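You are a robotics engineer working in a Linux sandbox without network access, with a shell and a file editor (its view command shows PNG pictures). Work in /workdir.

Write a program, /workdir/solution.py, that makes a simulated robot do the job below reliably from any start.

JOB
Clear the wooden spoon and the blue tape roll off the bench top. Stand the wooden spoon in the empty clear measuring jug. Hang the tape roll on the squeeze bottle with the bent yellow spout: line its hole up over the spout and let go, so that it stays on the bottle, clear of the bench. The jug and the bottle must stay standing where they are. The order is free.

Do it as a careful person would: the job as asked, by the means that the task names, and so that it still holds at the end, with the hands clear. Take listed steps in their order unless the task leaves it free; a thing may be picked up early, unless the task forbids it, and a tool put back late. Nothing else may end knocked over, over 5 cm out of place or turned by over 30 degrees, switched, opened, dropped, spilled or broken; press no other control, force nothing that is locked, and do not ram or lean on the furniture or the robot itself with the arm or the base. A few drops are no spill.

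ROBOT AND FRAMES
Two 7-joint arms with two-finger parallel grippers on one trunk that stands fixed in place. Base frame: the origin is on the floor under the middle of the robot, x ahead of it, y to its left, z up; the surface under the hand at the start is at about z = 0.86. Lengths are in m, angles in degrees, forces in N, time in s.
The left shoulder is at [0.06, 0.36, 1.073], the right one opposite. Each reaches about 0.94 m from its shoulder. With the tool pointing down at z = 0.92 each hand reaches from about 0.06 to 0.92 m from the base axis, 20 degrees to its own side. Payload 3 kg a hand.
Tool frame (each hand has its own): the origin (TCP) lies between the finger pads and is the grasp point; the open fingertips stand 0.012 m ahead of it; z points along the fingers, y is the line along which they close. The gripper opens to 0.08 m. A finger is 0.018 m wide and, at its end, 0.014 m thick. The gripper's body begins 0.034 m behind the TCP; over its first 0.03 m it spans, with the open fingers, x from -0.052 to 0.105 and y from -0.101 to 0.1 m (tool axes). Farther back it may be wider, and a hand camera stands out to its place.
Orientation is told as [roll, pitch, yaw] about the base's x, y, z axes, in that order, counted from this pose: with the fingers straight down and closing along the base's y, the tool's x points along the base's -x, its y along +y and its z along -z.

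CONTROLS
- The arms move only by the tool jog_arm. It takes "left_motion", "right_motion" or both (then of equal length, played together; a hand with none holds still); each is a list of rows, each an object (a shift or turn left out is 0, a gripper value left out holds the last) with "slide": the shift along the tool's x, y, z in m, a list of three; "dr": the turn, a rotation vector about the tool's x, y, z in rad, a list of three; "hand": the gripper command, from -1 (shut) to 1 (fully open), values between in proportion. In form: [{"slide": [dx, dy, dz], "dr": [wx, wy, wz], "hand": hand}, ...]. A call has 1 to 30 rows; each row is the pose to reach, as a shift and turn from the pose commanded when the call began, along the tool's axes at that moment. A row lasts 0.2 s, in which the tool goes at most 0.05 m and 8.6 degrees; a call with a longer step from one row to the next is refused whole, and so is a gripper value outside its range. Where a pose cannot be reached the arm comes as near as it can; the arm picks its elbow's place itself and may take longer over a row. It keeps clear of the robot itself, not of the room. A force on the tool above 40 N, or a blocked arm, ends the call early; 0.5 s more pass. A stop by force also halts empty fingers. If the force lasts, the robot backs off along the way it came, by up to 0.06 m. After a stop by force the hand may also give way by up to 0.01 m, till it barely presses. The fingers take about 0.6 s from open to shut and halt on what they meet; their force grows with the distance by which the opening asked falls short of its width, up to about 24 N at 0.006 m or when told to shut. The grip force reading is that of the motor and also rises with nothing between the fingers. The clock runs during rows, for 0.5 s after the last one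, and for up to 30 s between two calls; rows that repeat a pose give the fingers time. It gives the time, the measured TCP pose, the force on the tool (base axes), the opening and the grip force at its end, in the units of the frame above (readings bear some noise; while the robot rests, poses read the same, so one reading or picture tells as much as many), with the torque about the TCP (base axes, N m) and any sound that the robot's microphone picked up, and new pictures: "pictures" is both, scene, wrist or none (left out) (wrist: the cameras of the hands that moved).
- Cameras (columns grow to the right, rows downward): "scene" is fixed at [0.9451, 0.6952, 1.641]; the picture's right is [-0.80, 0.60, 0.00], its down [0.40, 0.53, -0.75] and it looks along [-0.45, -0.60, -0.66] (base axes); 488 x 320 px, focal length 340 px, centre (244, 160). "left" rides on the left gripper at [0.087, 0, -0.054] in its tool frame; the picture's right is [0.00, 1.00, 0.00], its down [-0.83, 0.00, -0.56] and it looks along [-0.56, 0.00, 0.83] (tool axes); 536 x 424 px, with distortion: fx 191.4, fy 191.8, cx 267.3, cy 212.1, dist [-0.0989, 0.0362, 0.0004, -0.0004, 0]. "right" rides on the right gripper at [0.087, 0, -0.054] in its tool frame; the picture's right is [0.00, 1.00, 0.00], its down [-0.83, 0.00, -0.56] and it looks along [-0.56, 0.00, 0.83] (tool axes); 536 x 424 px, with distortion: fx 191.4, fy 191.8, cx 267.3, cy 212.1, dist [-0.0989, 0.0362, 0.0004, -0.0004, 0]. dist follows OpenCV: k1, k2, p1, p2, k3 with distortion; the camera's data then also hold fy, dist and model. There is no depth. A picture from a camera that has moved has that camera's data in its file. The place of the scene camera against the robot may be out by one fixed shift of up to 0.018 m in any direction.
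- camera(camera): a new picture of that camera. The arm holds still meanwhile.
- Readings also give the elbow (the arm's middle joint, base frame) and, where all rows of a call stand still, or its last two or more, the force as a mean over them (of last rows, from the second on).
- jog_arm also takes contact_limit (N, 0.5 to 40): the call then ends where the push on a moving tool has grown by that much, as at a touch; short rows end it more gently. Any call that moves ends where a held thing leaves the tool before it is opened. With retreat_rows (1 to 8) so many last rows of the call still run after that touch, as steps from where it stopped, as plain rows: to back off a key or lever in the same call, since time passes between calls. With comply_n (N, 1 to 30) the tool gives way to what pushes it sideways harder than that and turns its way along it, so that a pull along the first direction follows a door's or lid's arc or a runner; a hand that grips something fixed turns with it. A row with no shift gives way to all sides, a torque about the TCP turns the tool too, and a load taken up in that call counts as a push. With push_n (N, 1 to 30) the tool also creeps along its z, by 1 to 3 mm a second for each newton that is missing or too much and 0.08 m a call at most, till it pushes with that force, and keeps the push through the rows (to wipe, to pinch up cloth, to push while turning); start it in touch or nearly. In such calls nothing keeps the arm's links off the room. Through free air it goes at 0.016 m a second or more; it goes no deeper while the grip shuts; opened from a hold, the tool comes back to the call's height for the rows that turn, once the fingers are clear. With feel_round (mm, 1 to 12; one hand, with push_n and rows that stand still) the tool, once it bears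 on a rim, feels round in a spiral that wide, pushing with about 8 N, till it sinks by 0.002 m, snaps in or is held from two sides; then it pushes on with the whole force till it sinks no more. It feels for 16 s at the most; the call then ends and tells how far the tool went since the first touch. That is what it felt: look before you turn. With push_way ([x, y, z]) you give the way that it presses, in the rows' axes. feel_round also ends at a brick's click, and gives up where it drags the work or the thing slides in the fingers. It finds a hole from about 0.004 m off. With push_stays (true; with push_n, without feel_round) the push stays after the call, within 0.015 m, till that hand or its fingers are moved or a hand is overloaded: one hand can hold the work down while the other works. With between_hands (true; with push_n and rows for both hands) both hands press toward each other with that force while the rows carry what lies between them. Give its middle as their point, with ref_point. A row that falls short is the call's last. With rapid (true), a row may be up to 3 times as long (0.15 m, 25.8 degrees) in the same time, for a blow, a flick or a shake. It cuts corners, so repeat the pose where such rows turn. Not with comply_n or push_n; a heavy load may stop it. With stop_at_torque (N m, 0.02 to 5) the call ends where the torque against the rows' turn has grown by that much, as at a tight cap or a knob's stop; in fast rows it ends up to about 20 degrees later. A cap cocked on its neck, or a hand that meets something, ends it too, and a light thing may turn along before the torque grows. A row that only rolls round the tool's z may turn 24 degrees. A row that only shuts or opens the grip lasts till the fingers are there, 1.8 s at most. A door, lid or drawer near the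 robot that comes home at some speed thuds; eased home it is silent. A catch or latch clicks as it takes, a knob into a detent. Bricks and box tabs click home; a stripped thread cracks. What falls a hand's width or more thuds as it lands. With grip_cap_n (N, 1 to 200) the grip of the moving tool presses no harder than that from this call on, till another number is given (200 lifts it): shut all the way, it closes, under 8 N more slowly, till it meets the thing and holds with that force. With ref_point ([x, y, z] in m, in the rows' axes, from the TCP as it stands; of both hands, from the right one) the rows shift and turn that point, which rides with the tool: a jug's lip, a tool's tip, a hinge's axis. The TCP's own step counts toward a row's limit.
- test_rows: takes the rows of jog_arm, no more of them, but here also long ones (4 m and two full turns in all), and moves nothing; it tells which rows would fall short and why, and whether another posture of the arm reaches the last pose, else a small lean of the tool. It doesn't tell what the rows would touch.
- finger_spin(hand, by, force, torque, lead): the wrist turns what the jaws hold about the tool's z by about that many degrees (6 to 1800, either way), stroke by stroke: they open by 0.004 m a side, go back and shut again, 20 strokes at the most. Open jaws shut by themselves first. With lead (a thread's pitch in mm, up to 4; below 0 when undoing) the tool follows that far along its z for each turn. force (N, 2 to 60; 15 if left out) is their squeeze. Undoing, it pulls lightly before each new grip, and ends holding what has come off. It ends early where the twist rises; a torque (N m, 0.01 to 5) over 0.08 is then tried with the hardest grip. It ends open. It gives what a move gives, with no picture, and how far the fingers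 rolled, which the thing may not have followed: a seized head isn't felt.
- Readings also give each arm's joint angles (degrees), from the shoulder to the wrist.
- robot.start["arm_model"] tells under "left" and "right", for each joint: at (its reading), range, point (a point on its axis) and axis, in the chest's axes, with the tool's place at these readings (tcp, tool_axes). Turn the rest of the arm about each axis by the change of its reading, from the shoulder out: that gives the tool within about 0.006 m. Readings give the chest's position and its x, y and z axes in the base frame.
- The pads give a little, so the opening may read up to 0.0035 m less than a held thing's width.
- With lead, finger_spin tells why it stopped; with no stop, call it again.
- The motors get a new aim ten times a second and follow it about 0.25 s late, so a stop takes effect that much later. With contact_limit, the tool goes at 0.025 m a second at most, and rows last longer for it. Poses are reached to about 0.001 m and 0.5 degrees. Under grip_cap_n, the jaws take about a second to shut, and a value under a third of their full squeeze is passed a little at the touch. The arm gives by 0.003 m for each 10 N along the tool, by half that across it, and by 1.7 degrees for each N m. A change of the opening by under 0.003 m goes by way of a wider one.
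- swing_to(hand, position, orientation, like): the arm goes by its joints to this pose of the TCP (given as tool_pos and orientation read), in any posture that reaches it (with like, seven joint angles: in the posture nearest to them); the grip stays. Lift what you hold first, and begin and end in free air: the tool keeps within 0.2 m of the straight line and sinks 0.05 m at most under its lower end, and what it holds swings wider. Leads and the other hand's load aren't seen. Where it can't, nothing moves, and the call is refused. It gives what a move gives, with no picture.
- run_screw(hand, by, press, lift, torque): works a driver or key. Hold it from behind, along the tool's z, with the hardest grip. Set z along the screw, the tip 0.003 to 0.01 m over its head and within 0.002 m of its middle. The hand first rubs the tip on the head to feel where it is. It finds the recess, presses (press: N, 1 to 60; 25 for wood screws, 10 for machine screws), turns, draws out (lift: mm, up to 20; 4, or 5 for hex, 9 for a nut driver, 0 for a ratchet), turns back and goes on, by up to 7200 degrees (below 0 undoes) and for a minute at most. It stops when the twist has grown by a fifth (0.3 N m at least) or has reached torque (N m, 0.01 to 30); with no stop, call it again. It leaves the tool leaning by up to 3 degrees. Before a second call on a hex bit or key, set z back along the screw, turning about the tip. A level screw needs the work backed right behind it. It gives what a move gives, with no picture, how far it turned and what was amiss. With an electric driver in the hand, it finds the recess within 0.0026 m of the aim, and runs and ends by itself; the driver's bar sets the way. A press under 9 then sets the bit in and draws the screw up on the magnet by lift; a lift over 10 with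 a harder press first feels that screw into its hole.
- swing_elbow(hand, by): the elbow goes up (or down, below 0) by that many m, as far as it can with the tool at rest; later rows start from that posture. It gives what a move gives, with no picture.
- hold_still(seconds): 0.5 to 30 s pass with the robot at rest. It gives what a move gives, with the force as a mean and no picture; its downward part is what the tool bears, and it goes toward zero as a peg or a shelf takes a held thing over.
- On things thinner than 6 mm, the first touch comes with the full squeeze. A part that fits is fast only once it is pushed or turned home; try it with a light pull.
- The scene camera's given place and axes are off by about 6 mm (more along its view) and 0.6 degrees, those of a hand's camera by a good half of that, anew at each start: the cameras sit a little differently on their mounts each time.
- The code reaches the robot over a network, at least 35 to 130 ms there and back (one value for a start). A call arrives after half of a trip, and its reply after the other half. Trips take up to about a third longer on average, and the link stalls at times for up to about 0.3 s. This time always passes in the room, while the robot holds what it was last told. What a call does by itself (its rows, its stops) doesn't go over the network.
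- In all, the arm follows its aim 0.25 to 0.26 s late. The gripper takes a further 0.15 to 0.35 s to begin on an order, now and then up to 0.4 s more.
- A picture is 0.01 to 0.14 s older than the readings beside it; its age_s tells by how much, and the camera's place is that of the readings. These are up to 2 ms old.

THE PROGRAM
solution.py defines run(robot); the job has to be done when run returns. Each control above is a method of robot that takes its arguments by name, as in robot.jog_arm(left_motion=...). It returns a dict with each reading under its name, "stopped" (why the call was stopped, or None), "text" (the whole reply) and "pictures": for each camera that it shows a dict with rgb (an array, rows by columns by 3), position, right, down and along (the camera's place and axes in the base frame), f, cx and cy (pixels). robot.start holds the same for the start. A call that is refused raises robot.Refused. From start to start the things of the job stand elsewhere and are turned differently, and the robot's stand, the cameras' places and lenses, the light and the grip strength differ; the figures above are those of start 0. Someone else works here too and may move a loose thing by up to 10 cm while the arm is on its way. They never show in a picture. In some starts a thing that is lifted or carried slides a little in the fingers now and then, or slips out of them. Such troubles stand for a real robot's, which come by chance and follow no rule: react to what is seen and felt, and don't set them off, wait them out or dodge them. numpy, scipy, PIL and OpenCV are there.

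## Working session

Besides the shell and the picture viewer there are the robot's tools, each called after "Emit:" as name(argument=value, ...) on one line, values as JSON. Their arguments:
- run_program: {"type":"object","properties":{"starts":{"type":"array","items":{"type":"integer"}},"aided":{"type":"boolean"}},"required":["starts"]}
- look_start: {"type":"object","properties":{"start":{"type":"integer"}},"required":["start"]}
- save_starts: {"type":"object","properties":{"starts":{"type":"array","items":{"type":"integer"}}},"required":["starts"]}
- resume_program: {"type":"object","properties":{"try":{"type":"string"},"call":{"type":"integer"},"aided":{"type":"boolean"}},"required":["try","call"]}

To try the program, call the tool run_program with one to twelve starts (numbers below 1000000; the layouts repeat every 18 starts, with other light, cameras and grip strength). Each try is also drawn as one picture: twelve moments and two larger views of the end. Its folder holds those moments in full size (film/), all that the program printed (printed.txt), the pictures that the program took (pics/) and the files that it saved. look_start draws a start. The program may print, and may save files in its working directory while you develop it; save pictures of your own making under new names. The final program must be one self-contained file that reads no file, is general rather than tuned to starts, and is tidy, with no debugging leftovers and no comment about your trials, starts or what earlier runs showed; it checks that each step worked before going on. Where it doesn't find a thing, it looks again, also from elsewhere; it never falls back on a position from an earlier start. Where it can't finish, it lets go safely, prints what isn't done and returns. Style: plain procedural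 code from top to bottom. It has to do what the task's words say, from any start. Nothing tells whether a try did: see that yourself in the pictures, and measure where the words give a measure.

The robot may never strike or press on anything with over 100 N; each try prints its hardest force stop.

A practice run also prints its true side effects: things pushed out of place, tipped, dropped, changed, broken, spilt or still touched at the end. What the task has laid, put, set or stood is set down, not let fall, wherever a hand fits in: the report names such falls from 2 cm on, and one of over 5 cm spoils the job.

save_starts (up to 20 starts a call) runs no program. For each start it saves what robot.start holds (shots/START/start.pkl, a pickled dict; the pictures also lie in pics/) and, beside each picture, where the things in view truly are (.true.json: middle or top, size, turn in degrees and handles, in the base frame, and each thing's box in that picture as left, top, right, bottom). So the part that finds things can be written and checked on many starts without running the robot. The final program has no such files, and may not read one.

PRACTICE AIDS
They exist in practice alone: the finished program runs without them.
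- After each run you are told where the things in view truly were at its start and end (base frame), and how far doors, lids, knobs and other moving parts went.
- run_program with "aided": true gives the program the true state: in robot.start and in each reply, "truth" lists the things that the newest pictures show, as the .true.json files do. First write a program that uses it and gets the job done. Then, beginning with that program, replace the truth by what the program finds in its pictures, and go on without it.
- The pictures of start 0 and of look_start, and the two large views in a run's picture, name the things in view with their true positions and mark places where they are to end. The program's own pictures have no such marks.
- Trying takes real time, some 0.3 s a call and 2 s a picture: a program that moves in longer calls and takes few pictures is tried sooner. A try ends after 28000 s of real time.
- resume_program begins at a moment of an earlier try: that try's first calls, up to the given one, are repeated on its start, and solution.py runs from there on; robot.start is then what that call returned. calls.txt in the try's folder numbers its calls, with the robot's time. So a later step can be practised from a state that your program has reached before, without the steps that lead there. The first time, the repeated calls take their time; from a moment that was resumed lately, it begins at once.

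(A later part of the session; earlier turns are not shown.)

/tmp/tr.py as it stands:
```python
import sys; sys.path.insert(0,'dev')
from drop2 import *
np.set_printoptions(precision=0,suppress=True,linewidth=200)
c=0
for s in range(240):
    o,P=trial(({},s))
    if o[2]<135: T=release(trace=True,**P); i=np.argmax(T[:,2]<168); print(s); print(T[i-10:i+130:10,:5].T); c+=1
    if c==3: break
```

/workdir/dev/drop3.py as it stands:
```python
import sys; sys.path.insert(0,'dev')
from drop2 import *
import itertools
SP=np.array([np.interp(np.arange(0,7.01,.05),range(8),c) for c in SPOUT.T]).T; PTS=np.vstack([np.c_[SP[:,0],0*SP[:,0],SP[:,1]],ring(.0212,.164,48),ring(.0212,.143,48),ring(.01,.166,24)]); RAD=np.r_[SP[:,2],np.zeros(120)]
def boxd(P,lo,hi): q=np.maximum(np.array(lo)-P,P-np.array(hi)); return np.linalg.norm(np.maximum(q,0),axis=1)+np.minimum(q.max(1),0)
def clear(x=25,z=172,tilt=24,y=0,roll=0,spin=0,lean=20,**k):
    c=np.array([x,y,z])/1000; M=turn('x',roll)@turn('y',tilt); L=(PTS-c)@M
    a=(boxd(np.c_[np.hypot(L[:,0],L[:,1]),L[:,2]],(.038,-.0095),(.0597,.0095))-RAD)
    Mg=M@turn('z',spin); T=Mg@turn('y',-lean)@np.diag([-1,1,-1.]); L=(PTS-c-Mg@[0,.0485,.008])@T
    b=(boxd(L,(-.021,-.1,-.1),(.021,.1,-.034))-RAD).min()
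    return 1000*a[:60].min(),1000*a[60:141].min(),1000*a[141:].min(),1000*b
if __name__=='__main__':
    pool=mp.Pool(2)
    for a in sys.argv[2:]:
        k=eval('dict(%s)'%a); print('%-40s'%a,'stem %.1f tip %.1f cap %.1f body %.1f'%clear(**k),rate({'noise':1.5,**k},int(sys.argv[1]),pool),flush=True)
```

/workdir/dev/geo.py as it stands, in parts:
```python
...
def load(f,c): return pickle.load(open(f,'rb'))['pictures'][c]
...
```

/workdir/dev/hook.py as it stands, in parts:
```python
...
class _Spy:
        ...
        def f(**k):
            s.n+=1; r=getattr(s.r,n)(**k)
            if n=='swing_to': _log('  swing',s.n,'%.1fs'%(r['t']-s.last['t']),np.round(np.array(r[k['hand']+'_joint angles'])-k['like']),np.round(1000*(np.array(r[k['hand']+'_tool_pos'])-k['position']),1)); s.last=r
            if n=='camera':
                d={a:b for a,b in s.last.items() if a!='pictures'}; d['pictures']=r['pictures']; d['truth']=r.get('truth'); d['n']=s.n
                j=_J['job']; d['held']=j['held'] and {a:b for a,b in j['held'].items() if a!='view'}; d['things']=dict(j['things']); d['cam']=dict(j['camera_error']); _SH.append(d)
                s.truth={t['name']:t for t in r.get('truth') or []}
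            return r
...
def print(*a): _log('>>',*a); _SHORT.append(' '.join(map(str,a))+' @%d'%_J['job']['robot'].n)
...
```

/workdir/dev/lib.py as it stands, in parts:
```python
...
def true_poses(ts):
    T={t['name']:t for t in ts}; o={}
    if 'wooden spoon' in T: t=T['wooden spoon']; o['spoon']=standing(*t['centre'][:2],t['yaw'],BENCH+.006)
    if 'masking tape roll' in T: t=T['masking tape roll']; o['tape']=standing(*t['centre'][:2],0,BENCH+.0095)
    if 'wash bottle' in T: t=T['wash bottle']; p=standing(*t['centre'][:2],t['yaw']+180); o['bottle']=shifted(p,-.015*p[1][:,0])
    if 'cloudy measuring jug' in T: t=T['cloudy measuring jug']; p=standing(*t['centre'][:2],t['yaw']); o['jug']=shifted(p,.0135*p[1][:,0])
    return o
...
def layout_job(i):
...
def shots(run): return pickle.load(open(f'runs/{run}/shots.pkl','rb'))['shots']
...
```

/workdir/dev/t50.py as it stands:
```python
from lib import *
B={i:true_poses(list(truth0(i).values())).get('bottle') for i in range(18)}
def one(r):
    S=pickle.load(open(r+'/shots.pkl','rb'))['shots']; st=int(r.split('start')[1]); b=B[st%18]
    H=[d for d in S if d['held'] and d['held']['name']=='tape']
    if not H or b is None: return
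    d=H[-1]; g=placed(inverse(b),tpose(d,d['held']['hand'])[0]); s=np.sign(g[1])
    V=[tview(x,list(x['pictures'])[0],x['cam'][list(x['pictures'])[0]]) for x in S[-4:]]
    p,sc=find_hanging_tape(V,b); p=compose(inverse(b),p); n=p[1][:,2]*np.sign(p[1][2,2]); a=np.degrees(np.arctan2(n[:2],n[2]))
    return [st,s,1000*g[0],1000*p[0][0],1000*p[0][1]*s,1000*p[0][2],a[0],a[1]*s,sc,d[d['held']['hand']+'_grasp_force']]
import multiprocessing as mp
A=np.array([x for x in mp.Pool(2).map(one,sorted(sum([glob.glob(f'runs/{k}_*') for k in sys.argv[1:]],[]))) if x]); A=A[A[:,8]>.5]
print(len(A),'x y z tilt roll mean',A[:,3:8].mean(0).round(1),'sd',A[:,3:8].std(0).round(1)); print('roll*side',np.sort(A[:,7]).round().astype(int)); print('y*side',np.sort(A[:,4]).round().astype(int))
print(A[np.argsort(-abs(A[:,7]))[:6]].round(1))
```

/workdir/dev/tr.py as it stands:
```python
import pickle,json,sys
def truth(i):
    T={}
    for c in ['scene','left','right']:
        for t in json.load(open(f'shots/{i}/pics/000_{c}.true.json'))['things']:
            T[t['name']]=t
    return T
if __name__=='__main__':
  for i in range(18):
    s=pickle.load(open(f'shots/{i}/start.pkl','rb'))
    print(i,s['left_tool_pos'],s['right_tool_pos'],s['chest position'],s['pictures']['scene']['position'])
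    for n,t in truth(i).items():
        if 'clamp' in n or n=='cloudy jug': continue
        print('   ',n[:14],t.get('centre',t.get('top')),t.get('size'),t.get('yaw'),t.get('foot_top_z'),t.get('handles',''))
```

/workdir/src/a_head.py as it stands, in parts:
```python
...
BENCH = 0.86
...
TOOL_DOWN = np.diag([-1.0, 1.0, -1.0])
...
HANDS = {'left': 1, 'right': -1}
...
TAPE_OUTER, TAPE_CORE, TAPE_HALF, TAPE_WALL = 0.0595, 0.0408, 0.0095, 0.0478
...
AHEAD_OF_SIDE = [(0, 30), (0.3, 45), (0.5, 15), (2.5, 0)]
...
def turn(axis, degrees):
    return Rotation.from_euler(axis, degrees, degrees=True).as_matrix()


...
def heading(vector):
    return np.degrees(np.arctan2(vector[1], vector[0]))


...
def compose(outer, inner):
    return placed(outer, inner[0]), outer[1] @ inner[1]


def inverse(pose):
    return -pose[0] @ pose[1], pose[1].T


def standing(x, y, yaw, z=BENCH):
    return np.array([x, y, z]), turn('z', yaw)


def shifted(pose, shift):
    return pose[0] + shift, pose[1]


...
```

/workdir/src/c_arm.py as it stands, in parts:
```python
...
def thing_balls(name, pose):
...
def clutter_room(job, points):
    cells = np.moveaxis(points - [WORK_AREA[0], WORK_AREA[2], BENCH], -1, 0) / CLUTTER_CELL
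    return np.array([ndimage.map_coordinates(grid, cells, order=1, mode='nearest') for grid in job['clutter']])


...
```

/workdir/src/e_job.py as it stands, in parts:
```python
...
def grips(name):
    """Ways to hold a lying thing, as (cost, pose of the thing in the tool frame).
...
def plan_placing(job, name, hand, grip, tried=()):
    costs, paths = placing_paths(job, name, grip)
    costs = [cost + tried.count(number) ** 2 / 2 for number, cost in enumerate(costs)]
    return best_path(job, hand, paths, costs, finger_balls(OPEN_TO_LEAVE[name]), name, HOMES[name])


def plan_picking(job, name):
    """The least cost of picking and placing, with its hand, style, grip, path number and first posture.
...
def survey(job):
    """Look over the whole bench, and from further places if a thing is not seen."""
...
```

```bash
cd /workdir && cat > dev/t61.py <<'E'
import glob,re,sys,numpy as np,collections
np.set_printoptions(precision=2,suppress=True,linewidth=170)
S=collections.defaultdict(list)
for r in sorted(sum([glob.glob(f'runs/{k}_*') for k in sys.argv[1:]],[])):
    tag=r[5:].replace('_start',':'); L=open(r+'/log.txt').read().splitlines(); P=collections.defaultdict(list)
    for l in L:
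        w=l.replace('[',' ').replace(']',' ').split()
        if not w: continue
        if w[0]=='STOP': print(tag,l[:150])
        if w[0]=='locate':
            home=float(w[4])>.9; S['locate '+w[1]+' home'*home].append((max(map(float,w[5:])),tag)); P[w[1]].append([float(x) for x in w[2:4]])
            if len(w)>6: S['margin '+w[1]+' home'*home].append((abs(float(w[5])-float(w[6])),tag))
        if w[0]=='refit':
            S['refit '+w[2]].append((float(w[3][1:]),tag+'@'+w[1]))
            if w[2] in('jug','bottle'): S['-shift '+w[2]].append((-np.hypot(float(w[4]),float(w[5])),tag+'@'+w[1]))
            if w[2]=='bottle': S['-turn'].append((-abs(float(w[6])),tag+'@'+w[1]))
        if w[0]=='held': S['held '+w[1]].append((float(w[2][1:]),tag))
        if w[0]=='plan': S['-plan '+w[1]].append((-float(w[3]),tag))
    for n in('jug','bottle'): S['-moved '+n].append((-1000*np.linalg.norm(np.subtract(P[n][0],P[n][-1])),tag))
for k in sorted(S): v=sorted(S[k]); print('%-20s n%-4d med %.2f |'%(k,len(v),v[len(v)//2][0]),' '.join('%.2f %s'%x for x in v[:4]))
E
python3 dev/t61.py 042 043 045 049 050;  OMP_NUM_THREADS=1 python3 dev/t50.py 049 050 | head -3
```

```text
042:3004 STOP 23 57.6 stopped in row 9 (right hand): the held thing left the tool; the commanded pose is now the measured one
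043:3025 STOP 20 60.7 stopped in row 10 (right hand): the force on the tool changed by as much as was asked; the commanded pose now lies on the row's line, as 
043:3025 STOP 75 211.7 stopped in row 8 (left hand): the held thing left the tool; the commanded pose is now the measured one
043:3025 STOP 120 335.1 stopped in row 9 (left hand): the held thing left the tool; the commanded pose is now the measured one
043:3025 STOP 178 482.7 stopped in row 9 (left hand): the held thing left the tool; the commanded pose is now the measured one
043:3025 STOP 200 546.0 stopped in row 8 (left hand): the held thing left the tool; the commanded pose is now the measured one
043:3025 STOP 223 609.0 stopped in row 9 (left hand): the held thing left the tool; the commanded pose is now the measured one
043:3029 STOP 21 63.5 stopped in row 12 (right hand): the force on the tool changed by as much as was asked; the commanded pose now lies on the row's line, as 
043:3034 STOP 76 187.6 stopped in row 8 (left hand): the held thing left the tool; the commanded pose is now the measured one
043:3034 STOP 98 249.7 stopped in row 9 (left hand): the held thing left the tool; the commanded pose is now the measured one
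045:3036 STOP 59 142.7 stopped in row 12 (left hand): the held thing left the tool; the commanded pose is now the measured one
045:3036 STOP 80 199.0 stopped in row 8 (left hand): the held thing left the tool; the commanded pose is now the measured one
045:3036 STOP 103 260.2 stopped in row 8 (left hand): the held thing left the tool; the commanded pose is now the measured one
045:3036 STOP 125 321.0 stopped in row 9 (left hand): the held thing left the tool; the commanded pose is now the measured one
045:3043 STOP 22 65.2 stopped in row 10 (right hand): the force on the tool changed by as much as was asked; the commanded pose now lies on the row's line, as 
045:3043 STOP 83 219.8 stopped in row 10 (left hand): the held thing left the tool; the commanded pose is now the measured one
045:3043 STOP 106 286.2 stopped in row 1 (left hand): the held thing left the tool; the commanded pose is now the measured one
045:3046 STOP 76 189.4 stopped in row 8 (left hand): the held thing left the tool; the commanded pose is now the measured one
045:3047 STOP 56 150.8 stopped in row 10 (left hand): the held thing left the tool; the commanded pose is now the measured one
045:3047 STOP 80 214.5 stopped in row 10 (left hand): the held thing left the tool; the commanded pose is now the measured one
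049:3049 STOP 24 61.3 stopped in row 13 (right hand): the held thing left the tool; the commanded pose is now the measured one
049:3049 STOP 92 226.4 stopped in row 2 (left hand): the held thing left the tool; the commanded pose is now the measured one
049:3050 STOP 22 58.3 stopped in row 10 (left hand): the held thing left the tool; the commanded pose is now the measured one
049:3050 STOP 47 122.7 stopped in row 10 (left hand): the held thing left the tool; the commanded pose is now the measured one
049:3050 STOP 70 184.8 stopped in row 9 (right hand): the held thing left the tool; the commanded pose is now the measured one
049:3054 STOP 43 109.1 stopped in row 8 (right hand): the held thing left the tool; the commanded pose is now the measured one
049:3059 STOP 55 138.7 stopped in row 9 (left hand): the held thing left the tool; the commanded pose is now the measured one
050:3061 STOP 59 139.9 stopped in row 10 (left hand): the held thing left the tool; the commanded pose is now the measured one
050:3064 STOP 23 58.1 stopped in row 9 (right hand): the held thing left the tool; the commanded pose is now the measured one
050:3069 STOP 23 58.8 stopped in row 9 (right hand): the held thing left the tool; the commanded pose is now the measured one
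050:3069 STOP 82 202.4 stopped in row 18 (left hand): the held thing left the tool; the commanded pose is now the measured one
050:3075 STOP 23 58.2 stopped in row 7 (right hand): the held thing left the tool; the commanded pose is now the measured one
-moved bottle        n60   med -1.00 | -2.00 043:3029 -1.41 042:3002 -1.41 043:3012 -1.41 043:3014
-moved jug           n60   med -1.00 | -10.30 045:3041 -2.24 042:3006 -1.41 042:3003 -1.41 042:3004
-plan spoon          n124  med -1.60 | -18.30 042:3011 -15.80 045:3043 -12.90 042:3007 -12.90 043:3025
-plan tape           n84   med -4.50 | -inf 045:3042 -inf 045:3042 -12.30 050:3076 -12.20 049:3058
-shift bottle        n106  med -1.49 | -4.24 050:3066@59 -3.92 042:3010@61 -3.76 042:3000@63 -3.35 042:3001@61
-shift jug           n63   med -1.96 | -5.88 050:3067@25 -4.30 043:3031@25 -4.02 042:3004@49 -3.88 050:3064@49
-turn                n106  med -1.30 | -9.00 045:3037@63 -8.30 042:3010@67 -8.30 043:3032@66 -8.30 045:3046@106
held spoon           n312  med 0.95 | 0.58 050:3064 0.62 050:3065 0.67 045:3047 0.78 042:3008
held tape            n434  med 0.97 | 0.65 049:3057 0.71 049:3059 0.77 042:3001 0.83 043:3017
locate bottle        n233  med 0.51 | 0.29 043:3031 0.32 049:3057 0.32 050:3073 0.34 043:3017
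locate jug           n234  med 0.38 | 0.04 043:3025 0.21 049:3052 0.21 049:3052 0.22 050:3067
locate spoon         n91   med 0.78 | 0.63 049:3055 0.64 042:3009 0.64 049:3050 0.65 042:3000
locate spoon home    n142  med 0.80 | 0.46 042:3008 0.46 042:3008 0.60 043:3031 0.65 043:3034
locate tape          n174  med 0.84 | 0.58 045:3042 0.64 050:3064 0.64 050:3064 0.65 050:3069
locate tape home     n59   med 0.74 | 0.47 043:3025 0.51 049:3049 0.52 043:3017 0.52 043:3031
margin spoon         n17   med 0.70 | 0.42 049:3050 0.62 049:3050 0.62 049:3054 0.64 049:3050
margin spoon home    n142  med 0.57 | 0.12 042:3008 0.12 042:3008 0.25 043:3031 0.29 049:3048
margin tape          n18   med 0.82 | 0.44 045:3042 0.55 050:3069 0.66 043:3031 0.67 045:3046
margin tape home     n59   med 0.61 | 0.33 043:3025 0.37 043:3017 0.38 050:3061 0.39 049:3049
refit bottle         n106  med 0.55 | 0.33 049:3054@114 0.45 042:3003@60 0.46 043:3016@85 0.46 043:3032@66
refit jug            n63   med 0.60 | 0.00 043:3025@48 0.35 043:3015@26 0.38 045:3041@25 0.40 050:3067@25
refit spoon          n182  med 0.72 | 0.00 042:3007@19 0.00 042:3008@19 0.00 043:3013@19 0.00 043:3025@96
refit tape           n164  med 0.94 | 0.01 043:3015@54 0.01 043:3016@54 0.05 043:3014@55 0.05 043:3034@54
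24 x y z tilt roll mean [ 16.5   0.3 144.3  46.   -0.4] sd [1.7 1.9 0.9 0.8 7.3]
roll*side [-12 -12 -11  -8  -7  -7  -5  -5  -4  -3  -2  -1   0   1   2   2   2   3   6   8  10  10  11  13]
y*side [-3 -3 -2 -2 -1 -1 -1 -1 -1  0  0  0  0  0  0  1  1  2  2  2  2  2  4  4]
```

```bash
cd /workdir && cat > dev/t62.py <<'E'
from lib import *
B={i:true_poses(list(truth0(i).values())).get('bottle') for i in range(18)}; A=[]
for r in sorted(sum([glob.glob(f'runs/{k}_*') for k in sys.argv[1:]],[])):
    S=pickle.load(open(r+'/shots.pkl','rb'))['shots']; st=int(r.split('start')[1]); b=B[st%18]
    H=[d for d in S if d['held'] and d['held']['name']=='tape']
    if not H or b is None: continue
    e=[compose(inverse(b),d['things']['bottle']) for d in(H[0],H[-1])]; A.append([st,*np.ravel([[*1000*x[0][:2],heading(x[1][:,0])] for x in e])])
A=np.array(A); print(len(A),'survey | close: mean',A[:,1:].mean(0),'sd',A[:,1:].std(0),'max',abs(A[:,1:]).max(0)); print(A[np.argsort(-abs(A[:,6]))[:6]].round(1))
E
OMP_NUM_THREADS=1 python3 dev/t62.py 042 043 045 049 050; for r in runs/049_* runs/050_*; do python3 - $r <<'E'
import sys,re
L=[l for l in open(sys.argv[1]+'/all.txt')]
i=max(k for k,l in enumerate(L) if re.search(r' l 2 .* w0.03[12]',l) and float(re.search(r', ([\d.]+)\] \[',l).group(1))<1.06)
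F=[eval(re.search(r'F(\[[^\]]*\])',l).group(1)) for l in L[i-5:i+2]]
print(sys.argv[1][5:],' '.join('%.1f/%.1f'%((f[0]**2+f[1]**2)**.5,f[2]) for f in F))
E
done
```

```text
60 survey | close: mean [ 0.346  0.349  0.121  0.177 -0.038  0.267] sd [1.193 1.133 1.107 1.101 1.094 1.044] max [4.    3.65  2.815 2.543 3.106 3.061]
[[3000.    -0.    -2.7    1.3    0.2    1.1    3.1]
 [3041.     0.5   -0.3    0.7    0.9   -1.6    2.7]
 [3059.     2.3    0.9    1.4    0.3   -1.8    2.6]
 [3046.    -0.2   -0.5    0.3    2.5    0.5    2.4]
 [3054.     1.     1.6    0.2    0.7   -0.4    1.9]
 [3005.     2.3    0.7    1.     1.2   -0.3    1.8]]
049_start3048 0.8/-1.1 0.6/-1.4 0.8/-1.5 0.5/-0.9 0.9/0.0 0.2/-0.6 0.6/-0.4
049_start3049 0.3/-0.4 1.0/-1.4 0.9/-1.0 0.2/-1.2 0.5/-0.5 0.3/-0.2 0.3/0.2
049_start3050 0.5/-0.9 0.8/-1.5 1.3/-1.1 0.8/-0.9 0.3/0.2 0.8/-0.2 1.2/1.3
049_start3051 1.1/-1.0 0.2/-1.2 1.0/-1.2 1.3/-0.8 0.5/-1.4 0.5/0.6 0.8/1.1
049_start3052 1.0/-1.2 0.6/-1.4 0.6/-1.4 0.6/-0.7 0.7/0.1 0.1/-0.4 0.9/0.8
049_start3053 0.8/-0.5 0.2/-1.9 0.6/-1.1 0.2/-1.7 0.4/-1.3 0.2/-0.5 0.2/0.7
049_start3054 0.8/-1.2 0.5/-0.9 0.8/-1.2 0.6/-1.3 0.3/-1.1 0.1/-0.2 0.8/0.1
049_start3055 0.3/-1.0 0.9/-2.3 0.8/-1.7 1.0/-0.6 0.4/-0.9 0.5/0.3 0.4/0.5
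049_start3056 0.1/-0.8 0.5/-0.6 0.2/-1.3 0.4/-0.6 0.6/-0.9 0.5/-0.3 1.6/-0.9
049_start3057 0.8/-1.1 0.0/-1.3 0.5/-0.4 1.1/-1.1 0.7/-1.1 0.2/-0.2 0.9/0.5
049_start3058 0.2/-1.6 0.8/-2.1 0.5/-1.6 0.7/-1.4 0.1/-1.0 0.6/-0.5 0.8/-0.1
049_start3059 0.4/-1.2 0.9/-1.3 1.2/-1.2 0.4/-0.6 0.6/-2.1 1.4/-0.8 0.8/0.0
050_start3060 0.9/-0.7 0.5/-1.6 0.1/-0.9 1.1/-0.5 1.1/-1.6 0.6/0.4 0.4/-0.5
050_start3061 0.2/-1.6 0.7/-1.7 0.3/-1.2 0.4/-1.6 0.6/-0.9 0.6/-0.1 0.7/1.2
050_start3062 0.6/-1.6 1.0/-1.9 0.4/-0.5 0.6/-0.6 0.5/-0.3 0.8/0.0 0.5/0.2
050_start3063 0.6/-0.6 0.9/-0.6 1.0/-0.9 0.2/-0.1 0.6/-1.5 0.9/-0.1 0.4/-0.1
050_start3064 0.9/-0.8 0.4/-0.1 1.1/0.0 1.0/-0.6 0.2/-1.6 0.7/0.5 0.1/-0.8
050_start3065 0.6/-1.3 1.0/-1.1 0.4/-0.2 0.5/-1.6 1.0/-0.3 1.1/-0.2 1.2/-0.3
050_start3066 0.5/-0.6 0.3/-1.3 0.6/-0.9 0.7/-0.3 0.7/-1.2 0.3/-1.2 0.8/0.2
050_start3067 0.4/-0.7 0.6/-1.1 0.2/-0.7 0.9/-1.4 0.3/-1.3 0.9/-0.5 1.0/-0.8
050_start3069 0.9/-1.6 0.6/-0.6 0.4/-0.1 1.3/-1.3 0.3/0.3 0.6/-0.2 0.8/0.9
050_start3073 1.1/-0.8 0.5/-0.8 0.9/-0.8 1.3/-1.1 0.6/-0.7 0.4/-0.1 0.1/-0.2
050_start3075 0.4/-1.0 1.0/-0.3 0.9/-1.0 0.9/-0.5 0.7/-0.6 0.2/0.2 0.6/0.3
050_start3076 0.5/-0.9 0.4/-1.0 0.2/-1.2 0.5/-1.6 0.3/-1.1 0.3/0.0 0.2/0.2
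```

```bash
cd /workdir && grep -l "plan_picking" dev/t*.py | xargs wc -l; cat dev/t40.py 2>/dev/null | head -40
```

```text
  23 dev/t21.py
  16 dev/t41.py
   9 dev/t42.py
  23 dev/t43.py
  14 dev/t46.py
  14 dev/t7.py
  99 total
from lib import *
B=thing_balls('bottle',(np.zeros(3),np.eye(3))); H=hand_balls()
for style in (0,1,2,3,4,5):
    g=grips('tape')[style][1]
    for c,rows in THREADINGS:
        o=[]
        for spin in (0,20,-20):
            G=[]
            path=[compose(tape_on_bottle(*r,spin),inverse(g)) for r in rows]; path.append(drawn_back(path[-1],.06))
            for T in path:
                D=cdist(placed(T,H[:,:3]),B[:,:3])-B[:,3]-H[:,3:]; i,j=np.unravel_index(D.argmin(),D.shape); G.append((D.min(),i,j))
            k=np.argmin([x[0] for x in G]); o.append('%5.1f@%d hand%s bottle%s'%(1000*G[k][0],k,np.round(1000*H[G[k][1]]).astype(int),np.round(1000*B[G[k][2],[0,2]]).astype(int)))
        print(style,c,' | '.join(o))
```

```bash
cd /workdir && cat dev/t21.py dev/t43.py; python3 - <<'E'
import glob,re
import numpy as np
# where the things were found after having been moved
for r in sorted(glob.glob('runs/0[2-5]*/log.txt')):
    L=open(r).read().splitlines(); last={}; mv=None
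    for l in L:
        w=l.replace('[',' ').replace(']',' ').split()
        if 'has been moved' in l or 'not where' in l: mv=l.split('the ')[1].split()[0]
        if w and w[0]=='locate' and w[1] in('spoon','tape'):
            try: p=np.array(w[2:5],float); s=float(w[5])
            except: continue
            if s<.4: continue
            if w[1] not in last: last[w[1]]=p
            elif mv==w[1] and p[2]<.9: print(r[5:-8],w[1],last[w[1]][:2],(p-last[w[1]])[:2].round(3),round(np.linalg.norm(p-last[w[1]]),3)); mv=None
E
```

```text
from lib import *
def one(i):
    job=layout_job(i); base=dict(job['things']); rng=np.random.default_rng(i); out=[]
    for moved,n,cnt in(('spoon','spoon',14),('tape','tape',8),('bottle','tape',6),('jug','spoon',4)):
      k=0
      while k<cnt:
        a=rng.uniform(0,2*np.pi); r=rng.uniform(.04,.1); p=(base[moved][0]+r*np.array([np.cos(a),np.sin(a),0]),turn('z',rng.uniform(-10,10))@base[moved][1])
        B=thing_balls(moved,p); O=np.vstack([thing_balls(m,q) for m,q in base.items() if m!=moved])
        low=B.copy(); low[:,2]=BENCH+.01
        if (cdist(B[:,:2],O[:,:2])-O[:,3]-B[:,3:]).min()<0.008 or (clutter_room(job,low[:,:3])[1]-B[:,3]).min()<0.0 or p[0][0]<0.5: continue
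        k+=1; job['things']={**base,moved:p}
        try: hand,style,grip,num,q=plan_picking(job,n)[1]
        except Impasse: out.append((i,moved,'NOPICK',p[0][:2].round(3),round(heading(p[1][:,0])))); continue
        paths=picking_paths(n,job['things'][n],grip); c1=best_path(job,hand,paths,np.zeros(len(paths)),np.zeros((0,4)),n)[0]
        c2=plan_placing(job,n,hand,grip)[0]
        out.append((i,moved,'ok' if c1<9 and c2<9 else 'pick %.1f place %.1f style %d %s'%(c1,c2,style,hand),p[0][:2].round(3),round(heading(p[1][:,0]))))
    return out
import multiprocessing as mp
R=sum(mp.Pool(2).map(one,range(18),1),[])
for m in('spoon','tape','bottle','jug'):
    print(m,sum(r[1]==m for r in R),'ok',sum(r[1]==m and r[2]=='ok' for r in R))
for r in R:
    if r[2]!='ok': print(*r)
from lib import *
def one(i):
    job=layout_job(i); base=dict(job['things']); rng=np.random.default_rng(i); out=[]
    for kind,cnt in(('moved',16),('drop',16)):
      k=0
      while k<cnt:
        a=rng.uniform(0,2*np.pi); r=rng.uniform(.04,.1); d=np.array([np.cos(a),np.sin(a),0])
        if kind=='moved': p=(base['spoon'][0]+r*d,turn('z',rng.uniform(-10,10))@base['spoon'][1])
        else:
            c=base['spoon'][0]+rng.uniform(0,1)*(base['jug'][0]-base['spoon'][0])*[1,1,0]+rng.uniform(0,.15)*d; p=(c,turn('z',rng.uniform(0,360)))
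        B=thing_balls('spoon',p); O=np.vstack([thing_balls(m,q) for m,q in base.items() if m!='spoon'])
        low=B.copy(); low[:,2]=BENCH+.01
        if (cdist(B[:,:2],O[:,:2])-O[:,3]-B[:,3:]).min()<0.0 or (clutter_room(job,low[:,:3])[1]-B[:,3]).min()<0.0 or p[0][0]<0.48: continue
        k+=1; job['things']={**base,'spoon':p}
        c,plan=plan_picking(job,'spoon'); s,q=plan_sliding(job) if c>10 else (np.inf,None)
        out.append((i,kind,c,s,p[0][:2].round(3),round(heading(p[1][:,0])),q and (q[1][2][0][0],(p[1]@(q[1][-1][0]-q[1][2][0]))[:2].round(2))))
    return out
import multiprocessing as mp
R=sum(mp.Pool(2).map(one,range(18),1),[]); pickle.dump(R,open('/tmp/t43.pkl','wb'))
for m in('moved','drop'):
    A=np.array([r[2:4] for r in R if r[1]==m]); print(m,len(A),'pick>10,16,24,inf',[(A[:,0]>t).sum() for t in (10,16,24,1e9)],'best',[(A.min(1)>t).sum() for t in (10,16,24,1e9)])
for r in R:
    if r[2]>15: print(r[0],r[1],'%.1f %.1f'%r[2:4],*r[4:])
020_start125 spoon [ 0.596 -0.019] [-0.021 -0.065] 0.068
020_start125 spoon [ 0.596 -0.019] [-0.024 -0.067] 0.071
021_start125 spoon [ 0.596 -0.019] [-0.024 -0.084] 0.087
021_start127 spoon [ 0.78  -0.045] [-0.001  0.   ] 0.001
021_start127 spoon [ 0.78  -0.045] [-0.001  0.   ] 0.001
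021_start127 spoon [ 0.78  -0.045] [-0.032  0.011] 0.034
021_start133 spoon [0.587 0.1  ] [0.035 0.043] 0.055
021_start141 spoon [0.61 0.  ] [ 0.049 -0.029] 0.057
022_start200 spoon [ 0.492 -0.004] [0.003 0.076] 0.076
022_start201 spoon [ 0.636 -0.006] [-0.04   0.042] 0.058
023_start207 spoon [ 0.652 -0.144] [0.06 0.01] 0.061
023_start208 tape [0.757 0.368] [0.013 0.081] 0.082
023_start209 spoon [0.563 0.123] [-0.013  0.085] 0.086
023_start212 spoon [ 0.536 -0.119] [ 0.045 -0.029] 0.054
023_start215 spoon [ 0.6   -0.019] [0.032 0.071] 0.078
023_start216 spoon [ 0.584 -0.19 ] [-0.004 -0.051] 0.051
025_start1017 spoon [ 0.727 -0.145] [0.001 0.001] 0.001
025_start1019 spoon [0.562 0.123] [0.029 0.055] 0.062
039_start1013 spoon [ 0.733 -0.052] [-0.019  0.058] 0.061
039_start2102 spoon [ 0.534 -0.117] [0.059 0.041] 0.072
041_start2021 spoon [ 0.733 -0.05 ] [-0.044  0.081] 0.092
041_start2025 spoon [ 0.653 -0.142] [-0.064 -0.05 ] 0.081
042_start3007 spoon [ 0.783 -0.043] [-0.077  0.03 ] 0.083
042_start3008 spoon [ 0.492 -0.006] [-0.053 -0.027] 0.059
043_start3013 spoon [0.587 0.1  ] [0.092 0.029] 0.096
043_start3014 tape [0.718 0.443] [ 0.029 -0.086] 0.091
043_start3015 tape [0.655 0.316] [0.05  0.033] 0.06
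043_start3016 tape [0.755 0.367] [0.04  0.042] 0.058
043_start3025 spoon [ 0.783 -0.045] [-0.132 -0.012] 0.133
043_start3034 tape [0.754 0.367] [-0.058  0.058] 0.082
044_start2016 spoon [ 0.584 -0.188] [ 0.031 -0.062] 0.069
044_start2024 spoon [0.558 0.012] [-0.06  -0.027] 0.066
044_start2027 spoon [0.562 0.125] [ 0.024 -0.066] 0.07
045_start3044 spoon [ 0.491 -0.008] [-0.081 -0.013] 0.082
045_start3046 spoon [ 0.719 -0.019] [-0.027  0.066] 0.071
049_start3048 tape [0.785 0.381] [-0.084  0.018] 0.086
049_start3050 spoon [0.558 0.009] [0.103 0.02 ] 0.105
049_start3051 spoon [ 0.654 -0.143] [ 0.038 -0.041] 0.056
049_start3054 spoon [ 0.652 -0.016] [-0.044 -0.083] 0.094
049_start3058 spoon [0.618 0.063] [ 0.038 -0.086] 0.094
050_start3060 spoon [ 0.586 -0.191] [ 0.056 -0.07 ] 0.09
050_start3065 spoon [ 0.732 -0.051] [-0.024  0.066] 0.07
```

```bash
cd /workdir && cat > dev/t63.py <<'E'
from lib import *
def one(i):
    job=layout_job(i); base=dict(job['things']); rng=np.random.default_rng(i); out=[]
    for kind,cnt in(('moved',8),('drop',6),('bottle',8)):
      k=0
      while k<cnt:
        a=rng.uniform(0,2*np.pi); r=rng.uniform(.05,.1); d=np.array([np.cos(a),np.sin(a),0]); m='bottle' if kind=='bottle' else 'tape'
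        if kind=='moved': p=shifted(base['tape'],r*d)
        elif kind=='bottle': p=(base['bottle'][0]+r*d,turn('z',rng.uniform(0,360)))
        else: p=(base['tape'][0]+rng.uniform(0,1)*(base['bottle'][0]-base['tape'][0])*[1,1,0]+rng.uniform(0,.15)*d,np.eye(3))
        B=thing_balls(m,p); O=np.vstack([thing_balls(n,q) for n,q in base.items() if n!=m]); O=O[O[:,2]<BENCH+.06] if m=='tape' else O
        low=B.copy(); low[:,2]=BENCH+.01
        if (cdist(B[:,:2],O[:,:2])-O[:,3]-B[:,3:]).min()<0.0 or (clutter_room(job,low[:,:3])[1]-B[:,3]).min()<0.0 or p[0][0]<0.48 or np.linalg.norm(p[0][:2]-base['tape' if m=='bottle' else 'bottle'][0][:2])<.095: continue
        k+=1; job['things']={**base,m:p}
        c,plan=plan_picking(job,'tape'); c2=plan_placing(job,'tape',plan[0],plan[2])[0] if plan else np.inf
        out.append((i,kind,c,c2,p[0][:2].round(3),round(heading(p[1][:,0])),plan and plan[:2]))
    return out
import multiprocessing as mp
R=sum(mp.Pool(2).map(one,range(18),1),[])
for m in('moved','drop','bottle'):
    A=np.array([r[2:4] for r in R if r[1]==m]); print(m,len(A),'total>10,16,24,inf',[(A[:,0]>t).sum() for t in (10,16,24,1e9)],'place inf',np.isinf(A[:,1]).sum())
for r in R:
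    if r[2]>14: print(r[0],r[1],'%.1f %.1f'%r[2:4],*r[4:])
E
time OMP_NUM_THREADS=1 timeout 570 python3 dev/t63.py
```

```text
moved 144 total>10,16,24,inf [np.int64(9), np.int64(0), np.int64(0), np.int64(0)] place inf 0
drop 108 total>10,16,24,inf [np.int64(11), np.int64(1), np.int64(0), np.int64(0)] place inf 0
bottle 144 total>10,16,24,inf [np.int64(14), np.int64(4), np.int64(1), np.int64(1)] place inf 6
1 bottle 14.1 inf [0.815 0.235] -38 ('left', 2)
1 bottle 14.1 inf [0.802 0.238] 2 ('left', 2)
6 bottle 14.2 inf [0.786 0.19 ] -12 ('left', 0)
7 bottle 14.2 inf [0.8   0.231] -20 ('left', 8)
9 drop 17.7 4.9 [0.777 0.17 ] 0 ('left', 11)
10 bottle 14.2 inf [0.87  0.177] -57 ('left', 0)
13 bottle inf inf [0.718 0.292] -85 None
16 drop 15.9 10.0 [0.866 0.461] 0 ('left', 1)
16 bottle 14.7 7.3 [0.701 0.393] -88 ('left', 3)
16 bottle 22.0 4.0 [0.719 0.4  ] -153 ('left', 5)
16 bottle 23.8 7.0 [0.724 0.404] 109 ('left', 5)
16 bottle 23.7 4.2 [0.719 0.359] -102 ('left', 0)
real	6m38.294s
user	12m39.416s
sys	0m4.770s
```

```bash
cd /workdir && cat > dev/t64.py <<'E'
from lib import *
import lib
def one(a):
    x,y,yaw=a; job=layout_job(1); job['things']['bottle']=standing(x,y,yaw); job['things'].pop('tape'); out=[]
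    for name,ah,el,extra in(('now',AHEAD_OF_SIDE,36,[]),('back',AHEAD_OF_SIDE+[(5,-20),(6,-40)],36,[]),('elbow',AHEAD_OF_SIDE,26,[]),('lean',AHEAD_OF_SIDE,36,[(50,180),(58,180),(32,0),(41,0)])):
        lib.AHEAD_OF_SIDE=ah; lib.STRAIGHTEST_ELBOW=el
        G=[g for c,g in grips('tape')]+[inverse((np.array([0,s*TAPE_WALL,.008]),turn('y',-l)@turn('z',c)@TOOL_DOWN)) for s in(-1,1) for l,c in extra]
        C=[(plan_placing(job,'tape',h,g)[:2],h,k) for h in HANDS for k,g in enumerate(G)]; b=min(C,key=lambda c:c[0][0]); out.append('%s %.1f %s %d p%s'%(name,b[0][0],b[1][0],b[2],b[0][1]))
    return a,out
import multiprocessing as mp
for a,o in mp.Pool(2).map(one,[(x,.18,yaw) for x in(.76,.78,.80) for yaw in(-60,-35,-10,15,40)],1): print(a,' | '.join(o))
E
time OMP_NUM_THREADS=1 timeout 570 python3 dev/t64.py
```

```text
(0.76, 0.18, -60) now 3.9 r 5 p1 | back 3.9 r 5 p1 | elbow 3.9 r 5 p1 | lean 3.9 r 13 p1
(0.76, 0.18, -35) now 9.2 l 5 p8 | back 9.2 l 5 p12 | elbow 9.0 l 5 p8 | lean 4.4 r 13 p1
(0.76, 0.18, -10) now 12.5 l 11 p11 | back 12.5 l 11 p15 | elbow 11.6 l 11 p10 | lean 6.7 l 13 p6
(0.76, 0.18, 15) now 7.5 l 11 p6 | back 7.5 l 11 p8 | elbow 6.4 l 11 p4 | lean 4.6 l 17 p0
(0.76, 0.18, 40) now 4.1 l 11 p0 | back 4.1 l 11 p0 | elbow 3.9 l 10 p0 | lean 3.8 l 19 p1
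(0.78, 0.18, -60) now 4.5 r 5 p1 | back 4.5 r 5 p1 | elbow 3.9 r 5 p1 | lean 3.9 r 13 p1
(0.78, 0.18, -35) now 10.5 l 5 p10 | back 10.5 l 5 p14 | elbow 9.8 l 5 p10 | lean 5.7 l 13 p5
(0.78, 0.18, -10) now inf l 0 pNone | back inf l 0 pNone | elbow inf l 0 pNone | lean 8.4 l 17 p6
(0.78, 0.18, 15) now 9.4 l 11 p8 | back 9.4 l 11 p12 | elbow 9.2 l 11 p8 | lean 4.7 l 17 p0
(0.78, 0.18, 40) now 4.1 l 11 p0 | back 4.1 l 11 p0 | elbow 4.1 l 11 p0 | lean 3.8 l 19 p1
(0.8, 0.18, -60) now 6.0 l 5 p5 | back 6.0 l 5 p7 | elbow 5.5 l 5 p5 | lean 3.9 r 13 p1
(0.8, 0.18, -35) now inf l 0 pNone | back inf l 0 pNone | elbow inf l 0 pNone | lean 6.2 l 13 p4
(0.8, 0.18, -10) now inf l 0 pNone | back inf l 0 pNone | elbow inf l 0 pNone | lean 10.2 l 13 p10
(0.8, 0.18, 15) now inf l 0 pNone | back inf l 0 pNone | elbow 10.8 l 11 p10 | lean 5.9 l 17 p4
(0.8, 0.18, 40) now 5.4 l 11 p0 | back 5.4 l 11 p0 | elbow 4.4 l 11 p0 | lean 4.1 l 17 p1
real	0m49.712s
user	1m27.066s
sys	0m4.044s
```

```bash
cd /workdir && cat dev/tr.py; cat > dev/t65.py <<'E'
from lib import *
import re
for i in range(18):
    j=layout_job(i); T=j['things']; ts=list(truth0(i).values())
    f=glob.glob(f'runs/011_start{i+18}/survey.pkl')
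    if f: ts+=sum([d['truth'] for d in pickle.load(open(f[0],'rb'))],[])
    c=[t['centre'] for t in ts if t['name']=='upright clamp handle']
    print(i,'clamp',c[0][:2] if c else None,*['%s %.3f %.3f %4.0f |'%(n,*T[n][0][:2],heading(T[n][1][:,0])) for n in('spoon','jug','tape','bottle') if n in T])
E
OMP_NUM_THREADS=1 python3 dev/t65.py
```

```text
import pickle,json,sys
def truth(i):
    T={}
    for c in ['scene','left','right']:
        for t in json.load(open(f'shots/{i}/pics/000_{c}.true.json'))['things']:
            T[t['name']]=t
    return T
if __name__=='__main__':
  for i in range(18):
    s=pickle.load(open(f'shots/{i}/start.pkl','rb'))
    print(i,s['left_tool_pos'],s['right_tool_pos'],s['chest position'],s['pictures']['scene']['position'])
    for n,t in truth(i).items():
        if 'clamp' in n or n=='cloudy jug': continue
        print('   ',n[:14],t.get('centre',t.get('top')),t.get('size'),t.get('yaw'),t.get('foot_top_z'),t.get('handles',''))
0 clamp [0.907, 0.069] spoon 0.586 -0.191   11 | jug 0.621 -0.419 -107 | tape 0.638 0.416    0 | bottle 0.578 0.186 -100 |
1 clamp [0.957, 0.019] spoon 0.783 -0.043  -97 | jug 0.607 -0.212   15 | tape 0.611 0.215    0 | bottle 0.771 0.175   59 |
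2 clamp [0.807, 0.069] spoon 0.490 -0.005  -75 | jug 0.500 -0.417  -17 | tape 0.534 0.344    0 | bottle 0.640 0.162   85 |
3 clamp [0.907, 0.069] spoon 0.636 -0.007  -17 | jug 0.617 -0.420   50 | tape 0.693 0.394    0 | bottle 0.656 0.150  113 |
4 clamp [0.957, 0.069] spoon 0.717 -0.019  -48 | jug 0.681 -0.431  -31 | tape 0.621 0.449    0 | bottle 0.577 0.303 -118 |
5 clamp [0.907, 0.019] spoon 0.732 -0.047  -91 | jug 0.576 -0.185   21 | tape 0.743 0.331    0 | bottle 0.587 -0.009   72 |
6 clamp [0.907, 0.019] spoon 0.628 -0.003   83 | jug 0.550 -0.427 -151 | tape 0.787 0.382    0 | bottle 0.730 0.134   90 |
7 clamp [0.957, 0.019] spoon 0.589 0.099  113 | jug 0.751 -0.391  113 | tape 0.862 0.377    0 | bottle 0.738 0.163    1 |
8 clamp [0.857, 0.069] spoon 0.558 0.012  -89 | jug 0.585 -0.247    3 | tape 0.720 0.443    0 | bottle 0.517 0.223   12 |
9 clamp [0.907, 0.019] spoon 0.653 -0.141  -87 | jug 0.537 -0.403  -92 | tape 0.654 0.317    0 | bottle 0.639 0.162   -0 |
10 clamp [0.957, 0.069] spoon 0.601 0.088  -41 | jug 0.699 -0.253   79 | tape 0.755 0.367    0 | bottle 0.780 0.184   90 |
11 clamp None spoon 0.563 0.124 -131 | jug 0.559 -0.233  -14 | tape 0.557 0.434    0 | bottle 0.730 0.234   90 |
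12 clamp None spoon 0.648 -0.013  -51 | jug 0.518 -0.356  155 | tape 0.697 0.393    0 | bottle 0.566 0.207 -126 |
13 clamp [0.957, 0.069] spoon 0.681 0.027   15 | jug 0.628 -0.144   89 | tape 0.883 0.249    0 | bottle 0.684 0.348 -140 |
14 clamp [0.857, 0.069] spoon 0.536 -0.118  136 | jug 0.583 -0.376  -34 | tape 0.673 0.208    0 | bottle 0.532 0.335  135 |
15 clamp [0.907, 0.069] spoon 0.610 0.002  -33 | jug 0.574 -0.264  -70 | tape 0.808 0.465    0 | bottle 0.585 0.261   26 |
16 clamp [0.957, 0.069] spoon 0.619 0.064   -4 | jug 0.718 -0.347   52 | tape 0.865 0.418    0 | bottle 0.651 0.362  -13 |
17 clamp None spoon 0.600 -0.018  153 | jug 0.536 -0.191    0 | tape 0.684 0.416    0 | bottle 0.578 0.264 -122 |
```

```bash
cd /workdir && cat > dev/t51.py <<'E'
import sys; sys.path.insert(0,'dev')
from drop3 import *
for tilt,x,z in[(0,25,222),(0,25,210),(0,25,200),(0,27,194),(0,28,190),(0,30,185),(0,31,181),(0,32,177),(0,31.5,178),(3,31,178),(5,31,177),(-3,31,180)]:
    print((tilt,x,z),np.round(clear(x=x,z=z,tilt=tilt)[:3],1),'body:',[[round(clear(x=x,z=z,tilt=tilt,spin=s,lean=l)[3],1) for s in(0,-15,-30,-45)] for l in(8,20,32)])
E
OMP_NUM_THREADS=1 python3 dev/t51.py | sed 's/np.float64//g;s/[()]//g'; time OMP_NUM_THREADS=1 python3 dev/drop3.py 400 "tilt=0,x=32,z=177,spin=-30" "tilt=0,x=31.5,z=178,spin=-30" "tilt=0,x=31,z=181,spin=-30" "tilt=0,x=31,z=181,spin=0" "tilt=0,x=31.5,z=178,spin=0" "tilt=0,x=31.5,z=178,spin=-45" "tilt=0,x=31.5,z=178,spin=-15"
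```

```text
0, 25, 222 [16.5 22.6 46.6] body: [[51.8, 51.8, 52.0, 52.2], [48.4, 48.5, 48.9, 49.5], [43.9, 44.1, 44.8, 46.0]]
0, 25, 210 [11.9 14.8 34.6] body: [[39.9, 39.9, 40.1, 40.3], [37.1, 37.2, 37.6, 38.2], [32.9, 33.2, 34.2, 35.8]]
0, 25, 200 [10.   8.7 24.7] body: [[30.0, 30.0, 30.2, 30.4], [27.7, 27.8, 28.2, 28.8], [24.1, 24.5, 25.6, 27.3]]
0, 27, 194 [ 8.   6.8 18.5] body: [[23.7, 23.8, 24.0, 24.3], [21.4, 21.5, 22.0, 22.7], [18.0, 18.4, 19.6, 21.5]]
0, 28, 190 [ 7.   5.2 14.5] body: [[19.6, 19.7, 19.9, 20.2], [17.3, 17.4, 17.9, 18.7], [14.0, 14.5, 15.7, 17.7]]
0, 30, 185 [5.  3.8 9.5] body: [[14.4, 14.5, 14.7, 15.1], [11.9, 12.1, 12.6, 13.5], [8.7, 9.2, 10.6, 12.7]]
0, 31, 181 [4.  2.7 5.5] body: [[10.3, 10.4, 10.6, 11.0], [7.8, 8.0, 8.6, 9.5], [4.8, 5.3, 6.7, 8.9]]
0, 32, 177 [3.  3.7 1.5] body: [[6.2, 6.3, 6.5, 6.9], [3.7, 3.9, 4.5, 5.5], [0.9, 1.4, 2.9, 5.2]]
0, 31.5, 178 [3.5 3.2 2.5] body: [[7.3, 7.4, 7.6, 8.0], [4.8, 5.0, 5.6, 6.6], [2.0, 2.5, 4.0, 6.2]]
3, 31, 178 [3.5 2.4 4.5] body: [[8.1, 8.1, 8.4, 8.8], [5.3, 5.6, 6.2, 7.2], [2.8, 3.3, 4.8, 6.6]]
5, 31, 177 [3.1 2.3 4.8] body: [[7.6, 7.7, 7.9, 8.4], [4.7, 4.9, 5.6, 6.6], [2.4, 2.9, 4.3, 5.9]]
-3, 31, 180 [3.5 3.4 2.3] body: [[8.7, 8.8, 9.0, 9.3], [6.6, 6.7, 7.3, 8.1], [3.5, 3.9, 5.3, 7.5]]
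tilt=0,x=32,z=177,spin=-30               stem 3.0 tip 3.7 cap 1.5 body 4.5 off cap 0.0% down 0.0% tipped 0.0%  roll mean 0 sd 9 99% 25
tilt=0,x=31.5,z=178,spin=-30             stem 3.5 tip 3.2 cap 2.5 body 5.6 off cap 0.0% down 0.0% tipped 0.0%  roll mean 0 sd 10 99% 27
tilt=0,x=31,z=181,spin=-30               stem 4.0 tip 2.7 cap 5.5 body 8.6 off cap 0.0% down 0.0% tipped 0.0%  roll mean 1 sd 10 99% 28
tilt=0,x=31,z=181,spin=0                 stem 4.0 tip 2.7 cap 5.5 body 7.8 off cap 0.0% down 0.0% tipped 0.0%  roll mean 8 sd 10 99% 32
tilt=0,x=31.5,z=178,spin=0               stem 3.5 tip 3.2 cap 2.5 body 4.8 off cap 0.2% down 0.0% tipped 0.0%  roll mean 7 sd 10 99% 29
tilt=0,x=31.5,z=178,spin=-45             stem 3.5 tip 3.2 cap 2.5 body 6.6 off cap 0.0% down 0.0% tipped 0.0%  roll mean -1 sd 9 99% 33
tilt=0,x=31.5,z=178,spin=-15             stem 3.5 tip 3.2 cap 2.5 body 5.0 off cap 0.0% down 0.0% tipped 0.2%  roll mean 2 sd 8 99% 25
real	0m57.657s
user	1m51.389s
sys	0m0.701s
```

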